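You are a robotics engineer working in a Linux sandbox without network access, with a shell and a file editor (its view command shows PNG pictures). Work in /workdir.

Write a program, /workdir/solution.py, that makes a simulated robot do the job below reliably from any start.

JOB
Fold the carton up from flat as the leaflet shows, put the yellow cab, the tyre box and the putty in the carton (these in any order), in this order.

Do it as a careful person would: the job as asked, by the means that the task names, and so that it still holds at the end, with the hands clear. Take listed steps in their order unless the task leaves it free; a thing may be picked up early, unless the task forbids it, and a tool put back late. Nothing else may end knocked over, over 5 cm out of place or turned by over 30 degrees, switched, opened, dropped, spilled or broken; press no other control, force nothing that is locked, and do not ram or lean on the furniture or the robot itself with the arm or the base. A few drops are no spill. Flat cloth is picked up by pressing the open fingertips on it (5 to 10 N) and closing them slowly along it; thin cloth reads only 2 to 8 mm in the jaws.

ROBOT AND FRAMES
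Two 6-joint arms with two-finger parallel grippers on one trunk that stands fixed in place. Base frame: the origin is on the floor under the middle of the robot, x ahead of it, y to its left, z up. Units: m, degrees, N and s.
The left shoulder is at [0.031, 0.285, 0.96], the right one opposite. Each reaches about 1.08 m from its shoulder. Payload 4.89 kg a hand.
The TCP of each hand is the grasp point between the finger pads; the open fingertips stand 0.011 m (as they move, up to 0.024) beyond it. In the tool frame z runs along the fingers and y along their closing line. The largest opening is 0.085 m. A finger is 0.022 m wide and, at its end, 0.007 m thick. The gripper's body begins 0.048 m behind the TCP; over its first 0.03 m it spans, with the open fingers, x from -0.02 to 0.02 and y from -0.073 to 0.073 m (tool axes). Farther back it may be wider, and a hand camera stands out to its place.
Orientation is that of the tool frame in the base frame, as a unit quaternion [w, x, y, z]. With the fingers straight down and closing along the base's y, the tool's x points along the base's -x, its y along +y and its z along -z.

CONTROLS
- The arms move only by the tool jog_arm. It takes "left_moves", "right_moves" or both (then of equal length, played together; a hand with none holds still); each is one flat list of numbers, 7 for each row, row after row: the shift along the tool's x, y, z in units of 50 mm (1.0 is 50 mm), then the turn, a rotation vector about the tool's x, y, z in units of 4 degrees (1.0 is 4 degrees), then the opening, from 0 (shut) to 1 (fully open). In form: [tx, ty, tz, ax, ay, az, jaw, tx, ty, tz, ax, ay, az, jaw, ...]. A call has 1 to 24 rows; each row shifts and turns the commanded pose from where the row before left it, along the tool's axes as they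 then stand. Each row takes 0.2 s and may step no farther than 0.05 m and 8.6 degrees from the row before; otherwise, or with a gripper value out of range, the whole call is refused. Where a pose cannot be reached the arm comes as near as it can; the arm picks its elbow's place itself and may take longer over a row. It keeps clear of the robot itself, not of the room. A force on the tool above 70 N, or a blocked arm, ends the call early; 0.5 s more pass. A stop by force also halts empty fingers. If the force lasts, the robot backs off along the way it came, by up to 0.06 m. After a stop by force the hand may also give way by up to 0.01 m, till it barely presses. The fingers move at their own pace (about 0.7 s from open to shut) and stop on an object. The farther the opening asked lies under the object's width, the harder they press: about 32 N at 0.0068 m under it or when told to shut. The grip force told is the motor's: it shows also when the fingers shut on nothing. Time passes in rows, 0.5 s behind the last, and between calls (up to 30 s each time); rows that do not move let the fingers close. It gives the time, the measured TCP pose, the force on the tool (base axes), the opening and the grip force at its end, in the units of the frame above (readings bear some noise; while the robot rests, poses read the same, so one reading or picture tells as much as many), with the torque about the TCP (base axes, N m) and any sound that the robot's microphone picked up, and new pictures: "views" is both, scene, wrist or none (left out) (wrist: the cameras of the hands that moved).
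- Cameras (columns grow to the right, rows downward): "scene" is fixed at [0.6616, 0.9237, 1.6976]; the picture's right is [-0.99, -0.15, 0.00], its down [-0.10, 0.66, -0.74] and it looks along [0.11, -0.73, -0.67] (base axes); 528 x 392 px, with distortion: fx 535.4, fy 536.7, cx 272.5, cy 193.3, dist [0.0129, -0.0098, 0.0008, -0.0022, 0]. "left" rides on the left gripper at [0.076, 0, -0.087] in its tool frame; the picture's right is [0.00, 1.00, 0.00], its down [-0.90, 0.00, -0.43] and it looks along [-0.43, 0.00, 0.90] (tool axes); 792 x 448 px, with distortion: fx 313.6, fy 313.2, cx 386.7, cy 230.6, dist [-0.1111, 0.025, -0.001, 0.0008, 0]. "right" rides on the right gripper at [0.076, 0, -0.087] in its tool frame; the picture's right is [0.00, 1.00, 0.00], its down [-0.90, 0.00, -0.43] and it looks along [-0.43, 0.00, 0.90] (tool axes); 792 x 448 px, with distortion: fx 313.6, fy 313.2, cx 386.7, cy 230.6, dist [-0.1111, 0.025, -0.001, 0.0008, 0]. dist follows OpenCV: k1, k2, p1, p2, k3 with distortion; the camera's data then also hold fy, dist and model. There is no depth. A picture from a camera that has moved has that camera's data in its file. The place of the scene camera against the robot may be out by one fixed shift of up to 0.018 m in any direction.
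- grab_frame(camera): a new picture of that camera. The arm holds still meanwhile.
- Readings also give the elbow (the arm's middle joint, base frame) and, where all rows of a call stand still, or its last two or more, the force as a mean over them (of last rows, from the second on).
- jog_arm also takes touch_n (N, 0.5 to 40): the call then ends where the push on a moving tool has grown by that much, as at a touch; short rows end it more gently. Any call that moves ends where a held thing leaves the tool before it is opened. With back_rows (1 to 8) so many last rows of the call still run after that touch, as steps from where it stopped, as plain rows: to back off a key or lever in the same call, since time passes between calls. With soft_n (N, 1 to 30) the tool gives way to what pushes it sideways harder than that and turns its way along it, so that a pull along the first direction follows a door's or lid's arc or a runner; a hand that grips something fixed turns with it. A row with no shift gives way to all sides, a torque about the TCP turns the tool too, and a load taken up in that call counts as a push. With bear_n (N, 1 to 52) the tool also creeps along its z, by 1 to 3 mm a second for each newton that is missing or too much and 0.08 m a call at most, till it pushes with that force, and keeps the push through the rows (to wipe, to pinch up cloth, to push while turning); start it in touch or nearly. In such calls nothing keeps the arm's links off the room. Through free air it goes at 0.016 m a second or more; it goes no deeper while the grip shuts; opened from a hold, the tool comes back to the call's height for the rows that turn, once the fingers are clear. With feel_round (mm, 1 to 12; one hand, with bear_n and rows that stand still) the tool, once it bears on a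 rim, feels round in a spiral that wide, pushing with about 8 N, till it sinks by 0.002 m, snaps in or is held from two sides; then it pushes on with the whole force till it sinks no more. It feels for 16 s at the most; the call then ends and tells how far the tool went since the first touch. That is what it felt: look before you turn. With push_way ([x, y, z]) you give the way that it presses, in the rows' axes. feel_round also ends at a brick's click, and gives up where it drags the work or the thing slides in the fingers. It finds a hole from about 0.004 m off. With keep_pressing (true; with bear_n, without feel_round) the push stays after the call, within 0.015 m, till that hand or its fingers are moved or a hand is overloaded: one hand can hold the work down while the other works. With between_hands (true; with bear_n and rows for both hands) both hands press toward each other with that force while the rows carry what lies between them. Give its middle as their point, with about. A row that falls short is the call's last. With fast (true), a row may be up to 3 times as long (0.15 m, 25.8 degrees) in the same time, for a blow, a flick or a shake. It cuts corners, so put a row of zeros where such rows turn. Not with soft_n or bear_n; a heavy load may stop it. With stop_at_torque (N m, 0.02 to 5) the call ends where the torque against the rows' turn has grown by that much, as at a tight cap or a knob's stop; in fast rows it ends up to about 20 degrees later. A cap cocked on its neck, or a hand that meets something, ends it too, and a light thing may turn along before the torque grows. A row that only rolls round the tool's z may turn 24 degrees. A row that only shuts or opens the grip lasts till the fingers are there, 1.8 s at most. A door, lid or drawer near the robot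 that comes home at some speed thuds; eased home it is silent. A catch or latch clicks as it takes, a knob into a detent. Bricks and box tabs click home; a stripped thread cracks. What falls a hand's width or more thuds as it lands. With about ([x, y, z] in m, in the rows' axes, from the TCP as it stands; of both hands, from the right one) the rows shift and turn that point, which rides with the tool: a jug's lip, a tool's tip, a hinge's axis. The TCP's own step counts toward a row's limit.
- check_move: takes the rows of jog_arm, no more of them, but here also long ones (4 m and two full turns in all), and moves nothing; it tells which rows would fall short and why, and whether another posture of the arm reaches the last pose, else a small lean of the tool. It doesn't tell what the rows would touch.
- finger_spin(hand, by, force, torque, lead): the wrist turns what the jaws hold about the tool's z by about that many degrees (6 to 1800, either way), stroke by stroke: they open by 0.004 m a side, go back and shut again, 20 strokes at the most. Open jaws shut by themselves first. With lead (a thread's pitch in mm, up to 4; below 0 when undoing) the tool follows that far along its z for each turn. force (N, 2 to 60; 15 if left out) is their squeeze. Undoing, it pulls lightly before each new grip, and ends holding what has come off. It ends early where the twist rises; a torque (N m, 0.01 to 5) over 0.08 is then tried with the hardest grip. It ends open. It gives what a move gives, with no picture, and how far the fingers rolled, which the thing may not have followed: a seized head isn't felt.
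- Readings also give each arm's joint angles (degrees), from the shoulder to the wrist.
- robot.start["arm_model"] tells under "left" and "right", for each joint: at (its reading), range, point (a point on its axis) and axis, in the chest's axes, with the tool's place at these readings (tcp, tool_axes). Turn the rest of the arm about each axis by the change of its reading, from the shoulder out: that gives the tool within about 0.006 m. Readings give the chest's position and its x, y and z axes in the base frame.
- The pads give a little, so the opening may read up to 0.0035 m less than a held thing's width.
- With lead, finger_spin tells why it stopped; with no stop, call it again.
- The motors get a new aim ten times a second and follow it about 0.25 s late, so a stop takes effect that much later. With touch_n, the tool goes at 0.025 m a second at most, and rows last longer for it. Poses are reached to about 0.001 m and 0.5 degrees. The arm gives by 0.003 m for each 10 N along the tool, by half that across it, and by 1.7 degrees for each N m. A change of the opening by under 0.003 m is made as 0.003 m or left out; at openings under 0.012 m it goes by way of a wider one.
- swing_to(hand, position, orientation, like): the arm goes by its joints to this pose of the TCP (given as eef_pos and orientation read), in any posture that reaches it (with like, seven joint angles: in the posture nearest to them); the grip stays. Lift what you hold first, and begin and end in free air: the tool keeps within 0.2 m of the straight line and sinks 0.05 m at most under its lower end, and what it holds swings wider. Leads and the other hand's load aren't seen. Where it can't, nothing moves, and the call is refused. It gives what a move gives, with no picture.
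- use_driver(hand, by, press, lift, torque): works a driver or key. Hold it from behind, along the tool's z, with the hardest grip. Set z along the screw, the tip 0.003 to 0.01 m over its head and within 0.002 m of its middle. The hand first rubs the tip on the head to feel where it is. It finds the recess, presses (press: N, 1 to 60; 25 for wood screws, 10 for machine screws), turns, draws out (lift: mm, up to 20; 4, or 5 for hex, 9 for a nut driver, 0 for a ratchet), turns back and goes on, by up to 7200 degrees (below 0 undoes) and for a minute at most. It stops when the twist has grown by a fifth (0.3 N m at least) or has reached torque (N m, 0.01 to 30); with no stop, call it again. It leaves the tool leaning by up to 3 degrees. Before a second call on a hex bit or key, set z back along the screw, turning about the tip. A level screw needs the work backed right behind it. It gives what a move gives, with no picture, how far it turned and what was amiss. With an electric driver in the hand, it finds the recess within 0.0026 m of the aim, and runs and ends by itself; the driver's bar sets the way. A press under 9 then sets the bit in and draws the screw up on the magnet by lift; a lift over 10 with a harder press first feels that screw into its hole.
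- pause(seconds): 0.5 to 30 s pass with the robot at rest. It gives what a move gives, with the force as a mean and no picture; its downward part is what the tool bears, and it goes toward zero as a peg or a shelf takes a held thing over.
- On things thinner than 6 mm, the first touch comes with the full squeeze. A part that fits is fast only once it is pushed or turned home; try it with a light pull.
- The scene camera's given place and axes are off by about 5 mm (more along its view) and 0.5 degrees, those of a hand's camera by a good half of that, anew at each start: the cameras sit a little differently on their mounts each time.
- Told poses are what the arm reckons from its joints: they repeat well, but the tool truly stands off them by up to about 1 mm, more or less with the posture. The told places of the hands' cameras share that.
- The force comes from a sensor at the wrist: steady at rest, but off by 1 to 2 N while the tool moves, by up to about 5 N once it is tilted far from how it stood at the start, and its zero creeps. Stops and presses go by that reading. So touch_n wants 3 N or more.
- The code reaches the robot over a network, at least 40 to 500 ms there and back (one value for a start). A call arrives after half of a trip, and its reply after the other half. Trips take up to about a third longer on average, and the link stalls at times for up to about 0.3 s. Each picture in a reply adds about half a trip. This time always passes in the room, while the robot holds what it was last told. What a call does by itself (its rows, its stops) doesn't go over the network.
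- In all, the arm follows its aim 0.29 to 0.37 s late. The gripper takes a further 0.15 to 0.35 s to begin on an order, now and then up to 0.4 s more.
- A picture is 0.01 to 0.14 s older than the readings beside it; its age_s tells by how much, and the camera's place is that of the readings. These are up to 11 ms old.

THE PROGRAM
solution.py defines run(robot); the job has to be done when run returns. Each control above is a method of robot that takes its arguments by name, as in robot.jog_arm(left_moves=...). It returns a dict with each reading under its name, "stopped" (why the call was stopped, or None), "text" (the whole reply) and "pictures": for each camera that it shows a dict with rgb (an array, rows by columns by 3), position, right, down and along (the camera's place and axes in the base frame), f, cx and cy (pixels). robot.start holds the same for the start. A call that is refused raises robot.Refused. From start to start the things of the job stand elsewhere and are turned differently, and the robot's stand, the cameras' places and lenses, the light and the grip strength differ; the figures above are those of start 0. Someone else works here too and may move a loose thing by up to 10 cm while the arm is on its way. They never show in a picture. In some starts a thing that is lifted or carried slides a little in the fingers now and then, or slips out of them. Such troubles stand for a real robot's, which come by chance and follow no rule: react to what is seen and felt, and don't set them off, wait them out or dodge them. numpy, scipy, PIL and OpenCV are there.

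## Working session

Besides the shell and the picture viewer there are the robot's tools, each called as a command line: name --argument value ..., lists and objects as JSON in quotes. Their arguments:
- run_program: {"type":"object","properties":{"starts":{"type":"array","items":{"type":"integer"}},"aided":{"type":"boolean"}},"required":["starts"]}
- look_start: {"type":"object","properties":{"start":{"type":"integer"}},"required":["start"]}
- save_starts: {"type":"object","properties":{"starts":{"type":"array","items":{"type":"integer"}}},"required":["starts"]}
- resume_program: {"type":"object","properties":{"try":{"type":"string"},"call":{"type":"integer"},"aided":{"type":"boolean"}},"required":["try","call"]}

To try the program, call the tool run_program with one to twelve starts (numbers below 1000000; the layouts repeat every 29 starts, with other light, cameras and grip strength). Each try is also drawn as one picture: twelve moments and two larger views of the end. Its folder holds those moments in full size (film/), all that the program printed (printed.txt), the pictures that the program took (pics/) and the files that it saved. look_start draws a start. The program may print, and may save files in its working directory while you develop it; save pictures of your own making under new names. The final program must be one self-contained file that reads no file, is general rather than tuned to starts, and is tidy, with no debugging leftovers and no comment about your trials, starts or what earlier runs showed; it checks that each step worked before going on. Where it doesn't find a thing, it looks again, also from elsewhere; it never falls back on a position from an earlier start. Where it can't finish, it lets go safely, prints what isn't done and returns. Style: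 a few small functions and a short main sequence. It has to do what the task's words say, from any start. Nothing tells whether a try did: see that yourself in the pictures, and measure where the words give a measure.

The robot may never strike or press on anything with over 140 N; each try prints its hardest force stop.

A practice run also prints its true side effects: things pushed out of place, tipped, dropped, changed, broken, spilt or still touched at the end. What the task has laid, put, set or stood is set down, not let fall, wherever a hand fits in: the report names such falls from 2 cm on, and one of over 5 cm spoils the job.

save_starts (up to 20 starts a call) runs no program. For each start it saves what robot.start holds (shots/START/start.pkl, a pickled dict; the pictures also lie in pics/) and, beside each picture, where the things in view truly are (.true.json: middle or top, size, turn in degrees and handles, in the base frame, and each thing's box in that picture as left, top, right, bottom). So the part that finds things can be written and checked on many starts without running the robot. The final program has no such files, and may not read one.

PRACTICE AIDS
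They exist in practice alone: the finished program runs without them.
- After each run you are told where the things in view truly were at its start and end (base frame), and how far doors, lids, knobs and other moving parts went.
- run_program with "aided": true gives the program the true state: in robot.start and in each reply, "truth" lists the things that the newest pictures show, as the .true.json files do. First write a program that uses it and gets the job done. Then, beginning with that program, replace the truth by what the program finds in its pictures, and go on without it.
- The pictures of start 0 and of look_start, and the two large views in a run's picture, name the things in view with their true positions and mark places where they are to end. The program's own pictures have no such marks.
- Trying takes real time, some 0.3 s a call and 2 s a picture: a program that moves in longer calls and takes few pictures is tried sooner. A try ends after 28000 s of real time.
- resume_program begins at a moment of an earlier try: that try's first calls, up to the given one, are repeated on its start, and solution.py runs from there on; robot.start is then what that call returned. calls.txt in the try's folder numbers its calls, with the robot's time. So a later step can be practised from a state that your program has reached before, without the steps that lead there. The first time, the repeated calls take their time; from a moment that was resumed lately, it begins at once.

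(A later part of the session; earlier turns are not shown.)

View /workdir/work/v.png

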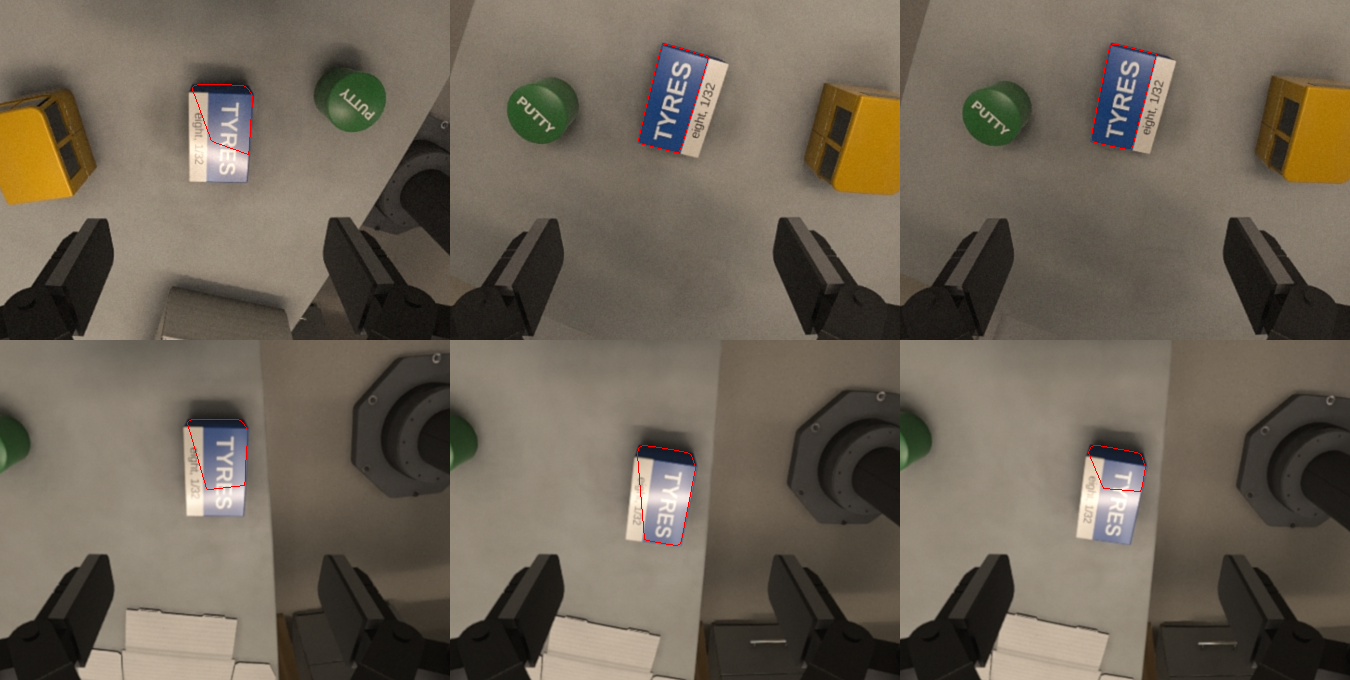

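```bash
cd /workdir/work; wc -l src/*.py; cat src/c_things.py
```

```text
   74 src/a_base.py
  176 src/b_see.py
  107 src/c_things.py
  167 src/d_rig.py
  298 src/e_fold.py
  255 src/f_pack.py
   66 src/g_survey.py
 1143 total

def find_edge(views, blank):
    """A frame on the table's near edge, with X pointing onto the table."""
    across, along = np.arange(-420, -60, 2.0), np.arange(-600, 401, 8.0)

    def steps(yaw):
        points = apply(place(*blank[:2, 3], yaw), grid(across, along))
        bare = np.any(np.abs(apply(inv(blank), points)[..., :2]) > [138, 246], axis=-1)
        light = np.hstack([np.where(bare, view.sample(view.light, points), np.nan) for view in views])
        return np.nansum(np.clip(light[3:] - light[:-3], -0.2, 0.2), axis=1)

    yaw = max(np.arange(-70, 70.1, 1), key=lambda a: steps(a).max())
    strength = steps(yaw)
    edge = place(*blank[:2, 3], yaw) @ place(across[np.flatnonzero(strength > 0.6 * strength.max())[-1]], 0)
    pattern = [Mark(np.array([0, y, 0]), np.array([-1, 0, 0]), 15, "edge") for y in range(-560, 400, 40)]
    above = [view for view in views if apply(inv(edge), view.camera[:3, 3])[0] > 0]
    edge, share, _ = fit_frame(above, pattern, edge, spans=(8, 3))
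    if share * len(above) < 0.3:
        raise Stuck("the table's edge is not in sight")
    return edge


def find_right_edge(views, edge, known):
    """The Y of the table's right edge, looked for beyond a Y that is known to lie on the table."""
    along = np.arange(known, known - 500, -2.0)
    colours = np.vstack([view.sample(view.colour, apply(edge, grid(np.arange(15, 300, 3.0), along))) for view in views])
    steps = np.ma.median(np.ma.masked_invalid(colours[:, 4:] - colours[:, :-4]), axis=0).filled(1)
    return along[np.argmax(np.append(norm(steps, axis=1), 1) > 0.1)]


def box(length, width, height):
    return np.array(list(product((-1, 1), repeat=3))) * [length / 2, width / 2, height / 2]


def can(diameter, height):
    return np.array([[*np.multiply(cos_sin(a), diameter / 2), z]
                     for a in range(0, 360, 15) for z in (-height / 2, height / 2)])


# A kind's whole shape, the coloured part of its top, whether its ends show that colour too,
# and how strongly a colour is its own (1: surely).
Kind = namedtuple("Kind", "shape top coloured_ends tint")
ROOF = np.array([[x, side * y, 27] for x, y in ((37, 26), (35, 28), (-23, 28), (-29.5, 25), (-32, 19)) for side in (1, -1)])
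GOODS = {
    "tyre box": Kind(box(70, 46, 36), box(69, 31.5, 0) + [0, 6.7, 18], True, lambda r, g, b: (b - r) / 0.45),
    "yellow cab": Kind(box(75, 58, 54), ROOF, False, lambda r, g, b: (np.minimum(r, g) - b) / 0.9),
    "putty": Kind(can(44, 38), can(43, 0) + [0, 0, 19], False, lambda r, g, b: (g - np.maximum(r, b)) / 0.35),
}
Thing = namedtuple("Thing", "frame size round doubt", defaults=(False, 0.0))


def outline(view, name, edge):
    """The rays round the patch of this thing's colour on the table, and whether all of it is in sight."""
    colours = np.log(cv2.GaussianBlur(view.rgb, (0, 0), 1) + 4)
    colours -= np.median(colours[view.light > np.nanmedian(view.light)], axis=0)
    tint = np.where(view.hand, 0, GOODS[name].tint(*np.moveaxis(colours, -1, 0)))
    pixels = np.argwhere(cv2.erode((tint > 1).astype(np.uint8), np.ones((3, 3))))[:, ::-1]
    if len(pixels) >= 40:
        spots = view.meet(view.rays(pixels), 25)
        pixels = pixels[(apply(inv(edge), spots)[:, 0] > -20) & (norm(spots[:, :2], axis=1) < 1300)]
    if len(pixels) < 40:
        return None, False
    spots = view.meet(view.rays(pixels), 25)
    pixels = pixels[norm(spots - spots[np.argsort(spots[:, 1])[len(spots) // 2]], axis=1) < 100]
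    tinged = cv2.erode((tint > 0.4).astype(np.uint8), np.ones((3, 3)))
    _, label = cv2.connectedComponents(cv2.dilate(tinged, np.ones((11, 11))))
    patch = np.isin(label, label[pixels[:, 1], pixels[:, 0]]) & (tinged > 0)
    hidden = cv2.dilate(np.pad(view.hand[1:-1, 1:-1], 1, constant_values=True).astype(np.uint8), np.ones((7, 7)))
    return view.rays(cv2.convexHull(np.argwhere(patch)[:, ::-1].astype(np.int32))), not hidden[patch].any()


def find_thing(view, name, edge):
    """The place and resting side at which the thing's shape fits its patch of colour best, or None."""
    rays, whole = outline(view, name, edge)
    if rays is None:
        return None
    ways = np.array(cos_sin(np.arange(0, 360, 7.5)))
    extent, middle = (rays @ ways).max(axis=0), view.meet(rays, 25).mean(axis=0)
    to_camera = inv(view.camera)
    distance = apply(to_camera, middle)[2]

    def overhang(points, frame):
        seen = apply(to_camera @ frame, points)
        return distance * ((seen[:, :2] / seen[:, 2:] @ ways).max(axis=0) - extent)

    kind, best = GOODS[name], None
    for tipped, rest in enumerate((np.eye(3), turn("x", 90), turn("y", 90))):
        shape = kind.shape @ rest.T
        if np.ptp(shape[:, 1]) > np.ptp(shape[:, 0]) + 1:
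            shape = shape @ turn("z", 90).T
        size = np.ptp(shape, axis=0)
        top = 0.93 * shape[shape[:, 2] > 0] if tipped else kind.top
        ends = 0.95 * shape if kind.coloured_ends and not tipped else shape[:0]

        def errors(x):
            frame = place(*x) @ pose([0, 0, size[2] / 2])
            facing = np.sign(ends[:, 0]) * apply(inv(frame), view.camera[:3, 3])[0] > size[0] / 2 + 10
            outer, inner = overhang(shape, frame), overhang(np.vstack([top, ends[facing]]), frame)
            return np.minimum(outer, 0) + np.maximum(inner, 0) + 0.1 * np.maximum(outer, 0)

        for yaw in range(0, 360, 45):
            fit = least_squares(errors, [*middle[:2], yaw], xtol=1e-5, ftol=1e-3)
            doubt = np.sqrt(np.mean(fit.fun ** 2)) + 1.2 * bool(tipped)
            if best is None or doubt < best.doubt:
                best = Thing(place(*fit.x), size, len(shape) > 8 and not tipped, doubt)
    return best._replace(doubt=best.doubt + distance / 300 + (0 if whole else 5))
```

```bash
cd /workdir/work; cat src/f_pack.py src/g_survey.py
```

```text
# ---------------------------------------------------------------- packing

Grasp = namedtuple("Grasp", "goal width free packable")
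SLOTS = {"tyre box": (15.5, 0), "yellow cab": (-53.5, 90), "putty": (69, 90)}  # Y and turn of the hand in the carton


class Bench:
    """What is known of the table and of what lies on it."""

    def __init__(self, views, blank):
        self.edge, self.carton, self.things = find_edge(views, blank), blank, {}
        self.fold_place = fold_place(self.edge)
        spots = [self.fold_place @ place(45, y) for y in range(0, -400, -10)]
        self.pack_place = next(spot for spot in spots if spare_reach("right", tips_at(spot, [0, 69, 120])) > 25)
        self.folded, self.right_edge = False, 0.0

    def notice(self, view, sought=None):
        for name in GOODS:
            new, old = find_thing(view, name, self.edge), self.things.get(name)
            if new and (name == sought or not old or new.doubt < old.doubt or (new.doubt < 4 and apart(new, old) > 25)):
                self.things[name] = new
            elif name == sought:
                self.things.pop(name, None)

    def obstacles(self, name):
        walls = [Thing(self.carton @ place(x, y), np.array([length, width, 66]))
                 for x, y, length, width in ((66.5, 0, 3, 219), (-66.5, 0, 3, 219), (0, 105, 136, 10), (0, -105, 136, 10))]
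        return [thing for other, thing in self.things.items() if other != name] + walls * self.folded

    def work_zone(self):
        """The ground that the carton and the hands need."""
        if self.folded:
            return [Thing(self.carton, np.array([220, 300, 60]))]
        frames = between(self.carton, self.fold_place, np.linspace(0, 1, 12))
        return ([Thing(frame, np.array(size)) for frame in frames for size in ([260, 332, 60], [134, 477, 60])]
                + [Thing(self.fold_place @ place(0, -240), np.array([80, 80, 60])),
                   Thing(self.pack_place, np.array([150, 235, 60]))])


def apart(one, other):
    return norm((one.frame - other.frame)[:2, 3])


def gap(points, things):
    """The least distance from these points to any of these things."""
    least = np.inf
    for thing in things:
        local = np.abs(apply(inv(thing.frame), points) - [0, 0, thing.size[2] / 2])
        if thing.round:
            local[:, :2] = norm(local[:, :2], axis=1)[:, None] * [1, 0]
        least = min(least, norm(np.maximum(local - thing.size / 2, 0), axis=1).min())
    return least


def footprint(thing):
    ticks = np.linspace(-0.5, 0.5, 19)
    points = grid(ticks * thing.size[0], ticks * thing.size[1], 10.0).reshape(-1, 3)
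    return apply(thing.frame, points[norm(points[:, :2], axis=1) <= thing.size[0] / 2] if thing.round else points)


def hand_fits(goal, obstacles):
    """Whether the hand and its camera keep clear of the table and of these things."""
    half, points = goal.opening / 2, []
    for back in range(0, 130, 6):
        x = np.interp(back, [34, 45, 75, 82], [11, 20, 20, 38])
        y = np.interp(back, [0, 12, 28, 46, 80], [half + 7, half + 12, half + 16, half + 33, 73])
        points += product(np.linspace(-x, x, 5), np.linspace(-y, y, 25), [tip_length(goal.opening) - back])
    points = apply(goal.tcp, points + list(product((55, 75, 96), (-25, 0, 25), (-78, -110))))
    return points[:, 2].min() > 4 and gap(points, obstacles) > 3


def best_grasp(bench, name):
    """The right hand's best way to take a thing: free of its neighbours, near upright, across its narrow side."""
    thing, options = bench.things[name], []
    depth = max(thing.size[2] - 26, 13 if name == "tyre box" else 17)
    for yaw in range(0, 360, 15 if thing.round else 90):
        frame, wide = thing.frame @ place(0, 0, yaw), yaw % 180 == 90 and not thing.round
        width, roll = thing.size[int(not wide)], abs(wrapped(yaw_of(frame) - bearing("right", frame[:3, 3])))
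        goals = {tilt: tips_at(frame, [0, 0, depth], hand_axes(-tilt), width) for tilt in range(0, 58, 3)}
        tilts = [tilt for tilt, goal in goals.items() if min(spare_reach("right", backed(goal, d)) for d in (0, 130)) > 8]
        for tilt, room in product(tilts[:1] if roll < 100 else (), (20, 10)):
            goal = Goal(goals[tilt].tcp, min(OPEN, width + room))
            free = hand_fits(goal, bench.obstacles(name))
            cost = 1000 * (not free) + 2 * tilt + 40 * wide - room + roll / 10
            options.append((cost, Grasp(goal, width, free, free and not wide and tilt <= 12)))
    if not options:
        raise Stuck(f"the {name} is out of reach")
    return min(options, key=lambda option: option[0])[1]


def look_round(rig, bench, names):
    """Look over the table, from more places while one of these things is missing; returns the views."""
    views = []
    for x, y in ((860, -200), (700, -200), (620, -30), (800, 0), (620, -380), (800, -380)):
        rig.travel({"right": handy("right", [x, y, 300], 0)}, over=200)
        views.append(rig.look("right"))
        bench.notice(views[-1])
        if len(views) > 1 and all(name in bench.things for name in names):
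            return views
    raise Stuck("not in sight: " + ", ".join(name for name in names if name not in bench.things))


def locate(rig, bench, name):
    """Look at a thing along the fingers' way to it till two looks agree; returns the grasp."""
    before = None
    for back in (130, 95, 120, 85, 130, 100, 115):
        if name not in bench.things:
            look_round(rig, bench, [name])
        rig.travel({"right": lifted(backed(best_grasp(bench, name).goal._replace(opening=OPEN), back), 90)}, over=100)
        bench.notice(rig.look("right"), name)
        thing = bench.things.get(name)
        seen(rig, name, thing)
        if thing and before and apart(thing, before) < 5 and np.all(thing.size == before.size):
            return best_grasp(bench, name)
        before = thing
    raise Stuck(f"the {name} is not to be made out")


def take(rig, grasp):
    """Close the fingers on a thing, firmly but not with all their force, and lift it."""
    rig.move("right", [backed(grasp.goal, 55)] * 3, step=20)
    rig.move("right", [grasp.goal], step=4, touch_n=6)
    for opening in grasp.width - np.array([6, 10, 16]):
        rig.move("right", [grasp.goal._replace(opening=opening)] * 4)
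        note(rig, "grip", "right")
        if rig.grips("right") and rig.opening("right") > opening + 3:
            rig.carrying = True
            return rig.move("right", [backed(rig.aim["right"], 40)], step=15)
    raise Stuck("the fingers close on nothing")


def lower(rig, goal):
    """Lower what the hand holds till it touches; whether that was down at the goal."""
    goal = goal._replace(opening=rig.aim["right"].opening)
    rig.travel({"right": shifted(goal, [0, 0, 80])}, over=apply(goal.tcp, [0, 0, tip_length(goal.opening)])[2] + 80)
    note(rig, "above", "right")
    rig.play({"right": [shifted(goal, [0, 0, z]) for z in [*range(75, 15, -5), *np.arange(15, -6, -1.5)]]}, touch_n=4)
    note(rig, "down", "right")
    if not rig.grips("right"):
        raise Stuck("the thing has slipped from the fingers")
    return rig.tcp("right")[2, 3] - goal.tcp[2, 3] < 22


def release(rig):
    rig.carrying = False
    rig.move("right", [rig.aim["right"]._replace(opening=min(OPEN, rig.opening("right") + 9))] * 3)
    rig.move("right", [shifted(rig.aim["right"], [0, 0, 40])], step=12)
    rig.rise("right", 100)


def carry(rig, bench, name, grasp, frames):
    """Take a thing to the first of these frames at which it goes down, else back; whether it got there."""
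    thing, to_grip, arrived = bench.things[name], inv(grip_frame(grasp.goal.tcp)), False
    with suppress(Stuck):
        take(rig, grasp)
        arrived = any(lower(rig, Goal(frame @ to_grip @ grasp.goal.tcp, 0)) for frame in frames)
    if rig.carrying and rig.grips("right") and not arrived:
        with suppress(Stuck):
            lower(rig, grasp.goal)
    bench.things[name] = thing._replace(frame=grip_frame(rig.tcp("right")) @ to_grip @ thing.frame)
    release(rig)
    return arrived


def grip_frame(tcp):
    """The frame on the table under the fingertips, with its Y along their closing line."""
    return place(*apply(tcp, [0, 0, 21])[:2], np.degrees(np.arctan2(-tcp[0, 1], tcp[1, 1])))


def set_at(bench, name, grasp, frame):
    """The ground that a thing would take up at a frame, and the goal at which the hand would let go of it."""
    thing, shift = bench.things[name], frame @ inv(grip_frame(grasp.goal.tcp))
    return footprint(thing._replace(frame=shift @ thing.frame)), Goal(shift @ grasp.goal.tcp, grasp.width + 10)


def free_place(bench, name, grasp):
    """A frame near the arm, out of the work zone and away from the other things, to set a thing down at."""
    obstacles, zone, options = bench.obstacles(name), bench.work_zone(), []
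    for x, y in product(range(60, 261, 20), np.arange(bench.right_edge + 60, 0, 20)):
        spot = apply(bench.edge, [x, y, 0])
        frame = place(*spot[:2], bearing("right", spot))
        ground, goal = set_at(bench, name, grasp, frame)
        if spare_reach("right", tips_at(frame, [0, 0, 130])) > 20 and gap(ground, zone) > 15:
            cost = norm((frame - bench.things[name].frame)[:2, 3]) / 10 - min(gap(ground, obstacles), 70)
            options.append((cost, frame, goal._replace(opening=grasp.goal.opening)))
    for _, frame, goal in sorted(options, key=lambda option: option[0]):
        if hand_fits(goal, obstacles):
            return frame
    raise Stuck(f"there is no room to set the {name} down")


def slots(bench, name, grasp):
    """Free frames on the carton's floor to set a thing down at, from its own slot outward."""
    (own_y, own_yaw), obstacles = SLOTS[name], bench.obstacles(name)
    offsets = product(range(-35, 36, 7), range(-147, 148, 7), (0, 90))
    for x, y, yaw in sorted(offsets, key=lambda offset: np.abs(offset) @ [2, 1, 0.3]):
        frame = pose([0, 0, 3]) @ bench.carton @ place(x, own_y + y, abs(own_yaw - yaw))
        ground, goal = set_at(bench, name, grasp, frame)
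        within = np.all(np.abs(apply(inv(bench.carton), ground)[:, :2]) < [64, 99])
        if within and gap(ground, obstacles) > 0.5 and hand_fits(goal, obstacles):
            yield frame


def move_aside(rig, bench, name, grasp):
    """Set a thing down at a free place or, where the fingers have no room to take it, its nearest neighbour."""
    if not grasp.free:
        thing = bench.things[name]
        name = min(set(bench.things) - {name}, key=lambda other: apart(bench.things[other], thing))
        grasp = locate(rig, bench, name)
    if not grasp.free:
        raise Stuck(f"there is no room for the fingers round the {name}")
    carry(rig, bench, name, grasp, [free_place(bench, name, grasp)])


def clear_the_way(rig, bench):
    """Move what lies in the work zone, or too far off to be packed from there."""
    for name in sorted(GOODS, key=lambda name: norm(bench.things[name].frame[:2, 3])):
        for _ in range(5):
            grasp = locate(rig, bench, name)
            if grasp.packable and gap(footprint(bench.things[name]), bench.work_zone()) > 8:
                break
            move_aside(rig, bench, name, grasp)
        else:
            raise Stuck(f"the {name} cannot be moved out of the way")


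def inside(bench, thing):
    return bool(thing) and bool(np.all(np.abs((inv(bench.carton) @ thing.frame)[:2, 3]) < [55, 88]))


def pack(rig, bench, name):
    """One try at setting a thing down in the carton; whether it is to stay as it lies now."""
    grasp = locate(rig, bench, name)
    if grasp.packable:
        return carry(rig, bench, name, grasp, islice(slots(bench, name, grasp), 4))
    if not grasp.free and inside(bench, bench.things[name]):
        return True
    move_aside(rig, bench, name, grasp)
    return False


def pack_goods(rig, bench):
    """Pack the goods till one look shows them all in the carton."""
    tries = {name: [] for name in GOODS}
    while True:
        bench.carton, view = look_over(rig, "right", bench.carton, ())
        missing = [name for name in GOODS if tries[name][-1:] != [True] or not inside(bench, find_thing(view, name, bench.edge))]
        hopeful = [name for name in missing if len(tries[name]) < 6]
        if not missing:
            return
        if not hopeful:
            raise Stuck("not in the carton: " + ", ".join(missing))
        tries[hopeful[0]].append(pack(rig, bench, hopeful[0]))


# ---------------------------------------------------------------- the job

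def find_blank(rig):
    for x, y in ((700, 250), (800, 150), (700, 50)):
        rig.travel({"left": handy("left", [x, y, 300], 0)})
        view = rig.look("left")
        blank = search(view, BLANK, place(800, 150), 300, np.arange(-90, 90, 2))
        blank, share, _ = fit_frame([view], BLANK, blank, calibrate=True)
        if share > 0.55:
            return blank
    raise Stuck("the flat carton is not in sight")


def calibrate(rig, hand, blank):
    """Learn how a hand's camera really sits, from three looks at the flat carton; returns its place and the views."""
    views, point = [], blank[:3, 3] + [0, -60 * (hand == "right"), 210]
    for roll in (-70, 0, 70):
        rig.travel({hand: handy(hand, point, bearing(hand, point) + roll)}, over=210)
        views.append(rig.look(hand))
    blank = search(views[1], BLANK, blank, 130, np.arange(-40, 41, 2))
    blank, share, rig.trim[hand] = fit_frame(views, BLANK, blank, (12, 6, 3), calibrate=True)
    if share < 0.4:
        raise Stuck("the flat carton is not to be made out")
    return blank, views


def survey(rig):
    """Find the carton, the table's edges and the goods."""
    rig.travel({"right": handy("right", [650, -300, 300], 0)})
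    blank, left_views = calibrate(rig, "left", find_blank(rig))
    rig.travel({"left": handy("left", [620, 440, 300], 0)})
    blank, right_views = calibrate(rig, "right", blank)
    bench = Bench(left_views + right_views, blank)
    views = look_round(rig, bench, GOODS)
    known = min((inv(bench.edge) @ thing.frame)[1, 3] for thing in bench.things.values())
    bench.right_edge = find_right_edge(views, bench.edge, known)
    return bench


def withdraw(rig):
    """Set down what is held, and draw both hands back along their fingers and up."""
    rig.sync(*SIDE)
    if rig.carrying and rig.grips("right"):
        rig.play({"right": [shifted(rig.aim["right"], [0, 0, -rig.tips("right")[2]])]}, step=3, touch_n=4)
        release(rig)
    rig.carrying = False
    rig.play({hand: [backed(rig.aim[hand], 40)] for hand in SIDE}, step=8)
    rig.play({hand: [lifted(rig.aim[hand], 150)] for hand in SIDE})


def run(robot):
    rig, left_to_do = Rig(robot), "folding the carton and packing it"
    try:
        bench = survey(rig)
        clear_the_way(rig, bench)
        bench.carton = fold_carton(rig, bench.carton, bench.fold_place)
        bench.folded, left_to_do = True, "packing the carton"
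        bench.carton, _ = bring(rig, "right", bench.carton, bench.pack_place, (), -30, 30)
        pack_goods(rig, bench)
        print("The carton is folded, and the cab, the tyre box and the putty are in it.")
    except (Stuck, robot.Refused) as trouble:
        print(f"Not done: {left_to_do} ({trouble}).")
    with suppress(Stuck, robot.Refused):
        withdraw(rig)
```

```bash
cd /workdir/work; cat src/a_base.py src/b_see.py
```

```text
"""Fold the flat carton into a tray and pack the cab, the tyre box and the putty into it.

Lengths are in mm and angles in degrees. z is the height over the table top.
The carton's own frame has its origin under the middle of its floor, X across it
(away from the robot) and Y along it (to the left).
"""
from collections import namedtuple
from contextlib import suppress
from itertools import islice, product

import cv2
import numpy as np
from numpy.linalg import inv, norm
from scipy.ndimage import gaussian_filter1d
from scipy.optimize import least_squares
from scipy.spatial.transform import Rotation

TABLE_TOP = np.array([0.0, 0.0, 740.0])
SIDE = {"left": 1, "right": -1}
OTHER = {"left": "right", "right": "left"}
OPEN = 85.0


class Stuck(Exception):
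    """A step that did not work."""


# ---------------------------------------------------------------- geometry

def cos_sin(angle):
    return np.cos(np.radians(angle)), np.sin(np.radians(angle))


def turn(axis, angle):
    return Rotation.from_euler(axis, angle, degrees=True).as_matrix()


def pose(position, axes=np.eye(3)):
    matrix = np.eye(4)
    matrix[:3, :3], matrix[:3, 3] = axes, position
    return matrix


def place(x, y, yaw=0.0):
    """A frame that lies on the table."""
    return pose([x, y, 0.0], turn("z", yaw))


def yaw_of(frame):
    return np.degrees(np.arctan2(frame[1, 0], frame[0, 0]))


def wrapped(angle):
    return (angle + 180) % 360 - 180


def between(start, end, parts):
    """The frames on the table at these parts of the way from one to another."""
    spin = wrapped(yaw_of(end) - yaw_of(start))
    return [place(*(start + part * (end - start))[:2, 3], yaw_of(start) + part * spin) for part in parts]


def apply(frame, points):
    return np.asarray(points, float) @ frame[:3, :3].T + frame[:3, 3]


def nudge(six):
    """A small shift and turn, given as three lengths and a rotation vector."""
    return pose(six[:3], Rotation.from_rotvec(six[3:], degrees=True).as_matrix())


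def grid(xs, ys, z=0.0):
    return np.stack(np.broadcast_arrays(xs[:, None], ys[None, :], z), axis=-1)


# ---------------------------------------------------------------- seeing

Mark = namedtuple("Mark", "middle normal half kind")


def marks(kind, x, y, normal, half, ends=(1, -1), z=3.0):
    """A short dark line or a light-to-dark edge of the carton, mirrored to both sides."""
    return [Mark(np.array([f * x, s * y, z]), np.array([f * normal[0], s * normal[1], 0.0]), half, kind)
            for f in (1, -1) for s in ends]


def end_marks(*ends):
    """What shows of these ends while they lie flat: the slots and the outer panel."""
    return (marks("line", 35, 101.5, (0, 1), 11, ends) + marks("edge", 21.3, 101.5, (1, 0), 1, ends)
            + marks("edge", 48.7, 101.5, (-1, 0), 1, ends) + marks("edge", 62.2, 208, (1, 0.05), 24, ends)
            + marks("edge", 10, 238.3, (0, 1), 8, ends))


BLANK = (end_marks(1, -1) + marks("line", 66.5, 45, (1, 0), 40) + marks("edge", 129, 50, (1, 0), 45)
         + marks("line", 68.8, 135, (1, 0), 24) + marks("line", 98, 104.5, (0, 1), 24)
         + marks("edge", 90, 166.5, (0, 1), 17))
TRAY = (marks("line", 66.7, 75, (1, 0), 18, z=65) + marks("line", 66.7, 35, (1, 0), 18, z=65)
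        + marks("edge", 30, 109.7, (0, 1), 24, z=65.5) + marks("edge", 30, 99.8, (0, -1), 24, z=65.5))


class View:
    """A picture from a wrist camera, with the hand blanked out."""

    def __init__(self, picture, trim=np.zeros(6)):
        axes = np.column_stack([picture[axis] for axis in ("right", "down", "along")])
        self.told = pose(1000 * np.array(picture["position"]) - TABLE_TOP, axes)
        self.camera = self.told @ nudge(trim)
        self.lens = np.array([[picture["f"], 0, picture["cx"]], [0, picture["fy"], picture["cy"]], [0, 0, 1]])
        self.dist = np.array(picture["dist"], float)
        self.rgb = np.asarray(picture["rgb"], np.float32) + 4
        grey = self.rgb.mean(axis=2)
        dark = cv2.blur(self.rgb.max(axis=2), (5, 5)) < 0.42 * np.percentile(grey, 70)
        dark[:int(picture["cy"])] = False
        _, label = cv2.connectedComponents(dark.astype(np.uint8))
        hand = dark & np.isin(label, label[-1])
        self.hand = cv2.dilate(hand.astype(np.uint8), np.ones((13, 13))) > 0
        self.light = np.where(self.hand, np.nan, np.log(grey)).astype(np.float32)
        self.colour = np.where(self.hand[..., None], np.nan, np.log(self.rgb)).astype(np.float32)

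    def sample(self, image, points):
        """The image's values at a 2-D array of points; NaN where they are out of sight."""
        x, y, depth = np.moveaxis(apply(inv(self.camera), points), -1, 0)
        x, y = x / np.maximum(depth, 1), y / np.maximum(depth, 1)
        k1, k2, p1, p2, k3 = self.dist
        r2 = x * x + y * y
        gain = np.where((r2 < 4) & (depth > 1), 1 + r2 * (k1 + r2 * (k2 + r2 * k3)), 1e3)
        u = self.lens[0, 0] * (x * gain + 2 * p1 * x * y + p2 * (r2 + 2 * x * x)) + self.lens[0, 2]
        v = self.lens[1, 1] * (y * gain + p1 * (r2 + 2 * y * y) + 2 * p2 * x * y) + self.lens[1, 2]
        return cv2.remap(image, u.astype(np.float32), v.astype(np.float32), cv2.INTER_LINEAR,
                         borderValue=(np.nan,) * 3)

    def rays(self, pixels):
        """Where pixels lie on the plane one unit ahead of the camera."""
        return cv2.undistortPoints(np.asarray(pixels, float).reshape(-1, 1, 2), self.lens, self.dist)[:, 0]

    def meet(self, rays, z):
        """Where these rays meet the level z."""
        ways = np.column_stack([rays, np.ones(len(rays))]) @ self.camera[:3, :3].T
        return self.camera[:3, 3] + ways * ((z - self.camera[2, 3]) / np.minimum(ways[:, 2:], -1e-3))


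def search(view, pattern, near, radius, turns):
    """The place within a radius, and within these turns, at which the pattern fits the picture best."""
    cell, size = 2.0, 260
    ticks = np.arange(-radius - size, radius + size + 1, cell)
    top = view.sample(view.light, apply(near, grid(ticks, ticks, pattern[0].middle[2])))
    seen = np.isfinite(top).astype(np.float32)
    top = np.nan_to_num(top)
    around = cv2.GaussianBlur(top, (0, 0), 3) / (cv2.GaussianBlur(seen, (0, 0), 3) + 1e-6)
    relief = np.clip(top - around, -0.08, 0.04) * seen
    dots = np.array([[*(m.middle + along * np.cross(m.normal, [0, 0, 1]) + across * m.normal), weight]
                     for m in pattern for along in np.arange(-m.half, m.half + 1, cell)
                     for across, weight in {"line": ((0, -2), (-5, 1), (5, 1)), "edge": ((-2.5, 1), (2.5, -1))}[m.kind]])
    best = (-np.inf, near)
    for yaw in turns:
        cells = np.round((apply(place(0, 0, yaw), dots[:, :3]) + size) / cell).astype(int)
        stencil = np.zeros((int(2 * size / cell) + 1,) * 2, np.float32)
        np.add.at(stencil, (cells[:, 0], cells[:, 1]), dots[:, 3])
        _, score, _, (col, row) = cv2.minMaxLoc(cv2.matchTemplate(relief, stencil, cv2.TM_CCORR))
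        if score > best[0]:
            best = (score, near @ place(cell * row - radius, cell * col - radius, yaw))
    return best[1]


def sight_marks(view, pattern, frame, span):
    """The marks that show within span of where they are due, each with its ray in the camera's axes."""
    across = np.arange(-span - 5, span + 5.1, 0.25)
    found = []
    for mark in pattern:
        along = np.arange(-mark.half, mark.half + 0.1)[:, None, None] * np.cross(mark.normal, [0, 0, 1])
        strip = view.sample(view.light, apply(frame, mark.middle + along + across[:, None] * mark.normal))
        whole = np.isfinite(strip).all(axis=1)
        if whole.mean() < 0.6:
            continue
        profile = strip[whole].mean(axis=0)
        if mark.kind == "line":
            reply = gaussian_filter1d(profile, 6) - gaussian_filter1d(profile, 16)
        else:
            reply = 10 * gaussian_filter1d(profile, 4, order=1)
        reply = reply[20:-20]
        best = np.argmin(reply)
        if reply[best] < -0.012 and 0 < best < len(reply) - 1:
            point = mark.middle + across[20 + best] * mark.normal
            found.append((mark, apply(inv(view.camera) @ frame, point)))
    return found


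def misfit(found, camera, frame):
    """How far each sighted mark lies from its place in the frame."""
    eye = inv(frame) @ camera
    rays = np.array([ray for _, ray in found]) @ eye[:3, :3].T
    middles, normals = np.array([m.middle for m, _ in found]), np.array([m.normal for m, _ in found])
    points = eye[:3, 3] + rays * ((middles[:, 2] - eye[2, 3]) / rays[:, 2])[:, None]
    return np.sum((points - middles) * normals, axis=1)


def fit_frame(views, pattern, frame, spans=(6, 3), calibrate=False):
    """The pattern's exact place, the share of marks that agree (in the worse direction), and the camera's own error."""
    trim, leeway = np.zeros(6), np.array([3, 3, 3, 0.3, 0.3, 0.3])
    for span in spans:
        sighted = [(view, sight_marks(view, pattern, frame, span)) for view in views]
        sighted = [(view, found) for view, found in sighted if found]
        if not sighted:
            return frame, 0.0, trim

        def errors(x):
            moved = frame @ place(*x[:3])
            gaps = [misfit(found, view.told @ nudge(x[3:]) if calibrate else view.camera, moved)
                    for view, found in sighted]
            return np.concatenate(gaps + [0.01 * x[:3], 0.5 * x[3:] / leeway])

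        fit = least_squares(errors, np.r_[0, 0, 0, trim], loss="soft_l1", f_scale=0.5)
        frame, trim = frame @ place(*fit.x[:3]), fit.x[3:]
        for view in views if calibrate else ():
            view.camera = view.told @ nudge(trim)
    agreeing = [mark for (mark, _), error in zip(sum((found for _, found in sighted), []), fit.fun) if abs(error) < 1.5]
    due, met = (np.abs([mark.normal[:2] for mark in some]).reshape(-1, 2).round().sum(axis=0) for some in (pattern, agreeing))
    return frame, np.min(met[due > 0] / due[due > 0]) / len(views), trim


def wall_axes(outward, angle):
    """The directions up a long wall and in from it."""
    c, s = cos_sin(angle)
    return np.array([outward * c, 0, s]), np.array([-outward * s, 0, c])


def cut_edge_angle(view, carton, edge_at, angles):
    """The angle at which a flap's cut edge shows as a dark brown line, or 0 if it shows at none."""
    red, _, blue = np.moveaxis(view.sample(view.colour, apply(carton, [edge_at(angle) for angle in angles])), -1, 0)
    shade = np.ma.median(np.ma.masked_invalid(1.3 * blue - red), axis=1).filled(np.nan)
    shade = gaussian_filter1d(shade, 1)
    dip = np.nan_to_num(np.minimum(shade[:-20], shade[20:]) - shade[10:-10])
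    return angles[10 + np.argmax(dip)] if dip.max() > 0.07 else 0


def wall_angle(view, carton, outward):
    def top(angle):
        return [[66.5 * outward, y, 1.5] + 63.5 * wall_axes(outward, angle)[0] for y in range(-90, 91, 2)]

    return cut_edge_angle(view, carton, top, np.arange(40, 111))


def ear_stands_in(view, carton, outward, side):
    up, inward = wall_axes(outward, wall_angle(view, carton, outward))

    def top(angle):
        c, s = cos_sin(angle)
        return [[66.5 * outward, 105 * side, 1.5] + 60 * up + r * (s * inward + [0, side * c, 0]) for r in range(14, 37)]

    return cut_edge_angle(view, carton, top, np.arange(45, 131, 1.5)) > 62
```

```bash
cd /workdir/work; cat t17.py; cat data.py; cat sum.sh; cat mk.sh final.sh; cat e1.py; ls /workdir/runs | tail -40
```

```text
from t8 import *
import re
def edge_of(run):
    m=re.match(r'edge \(([-\d.]+),([-\d.]+),([-\d.]+)\)',[l for l in open(f'/workdir/runs/{run}/log.txt') if l.startswith('edge')][0]); return place(*map(float,m.groups()))
def pix(v,rays):
    return cv2.projectPoints(np.column_stack([rays,np.ones(len(rays))]),np.zeros(3),np.zeros(3),v.lens,v.dist)[0][:,0]
if __name__=='__main__':
    tiles=[]
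    for a in sys.argv[2:]:
        run,n=a.split(':'); d=load(f'/workdir/runs/{run}/v{int(n):03d}.pkl'); v=View(d['pic']); name=sys.argv[1]
        rays,whole=outline(v,name,edge_of(run)); im=np.clip(v.rgb,0,255).astype(np.uint8)[...,::-1].copy()
        if rays is not None: cv2.polylines(im,[pix(v,rays).astype(np.int32)],True,(0,0,255),1)
        tiles.append(im[60:400,170:620])
    cv2.imwrite('v.png',np.vstack([np.hstack(tiles[i:i+3]) for i in range(0,len(tiles),3)]))
import glob,pickle,cv2,numpy as np
def load(f):
    d=pickle.load(open(f,'rb')); d['pic']['rgb']=cv2.imdecode(d['png'],1); d['file']=f; return d
def views(run,tag=None):
    D=[load(f) for f in sorted(glob.glob(f'/workdir/runs/{run}/v*.pkl'))]
    return [d for d in D if tag is None or d['tag'] in tag]
#!/bin/bash
for d in /workdir/runs/$1_*; do echo "== $(basename $d) slides: $(awk '/walls \{/{exit} /look left/{n++} END{print n-1}' $d/log.txt) walls $(grep -c 'wall held' $d/log.txt) ears $(grep -c 'ear held' $d/log.txt) ridge $(grep -c 'ridge' $d/log.txt) carried $(grep -c carried $d/log.txt) gmax $(grep 'grip:' $d/log.txt | grep -o ' g [0-9.]*' | sort -k2 -n | tail -1) $(grep FINAL $d/log.txt | sed -E 's/FINAL [a-z ]*//' | tr '\n' ' ')"; grep -E "STUCK" $d/log.txt | cut -c1-170; done
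#!/bin/bash
cd /workdir/work; cat src/*.py "$@" > /workdir/solution.py
#!/bin/bash
cd /workdir/work; cat src/*.py | grep -vE '^\s*(note|seen)\(rig' > /workdir/solution.py
_run=run
def run(robot):
    spy=Spy(robot); _run(spy); rig=RIG[0]
    TAG.append('end'); rig.look('left'); rig.look('right'); note(rig,'end','left')
    for n in GOODS:
        if n in spy.T: out('FINAL',n,fmt(inv(spy.carton())@tplace(spy.T[n])),spy.T[n]['centre'][2],spy.T[n]['tilt'])
035_start29
035_start38
035_start42
035_start43
035_start51
035_start52
035_start53
036_start12
036_start30
036_start39
036_start47
036_start49
036_start51
036_start53
036_start54
036_start56
036_start57
037_start47
038_start51
039_start31
039_start32
039_start34
039_start35
039_start39
039_start47
039_start51
039_start56
040_start32
041_start32
042_start32
043_start39
044_start36
044_start37
044_start40
044_start44
044_start45
044_start46
044_start48
044_start50
044_start55
```

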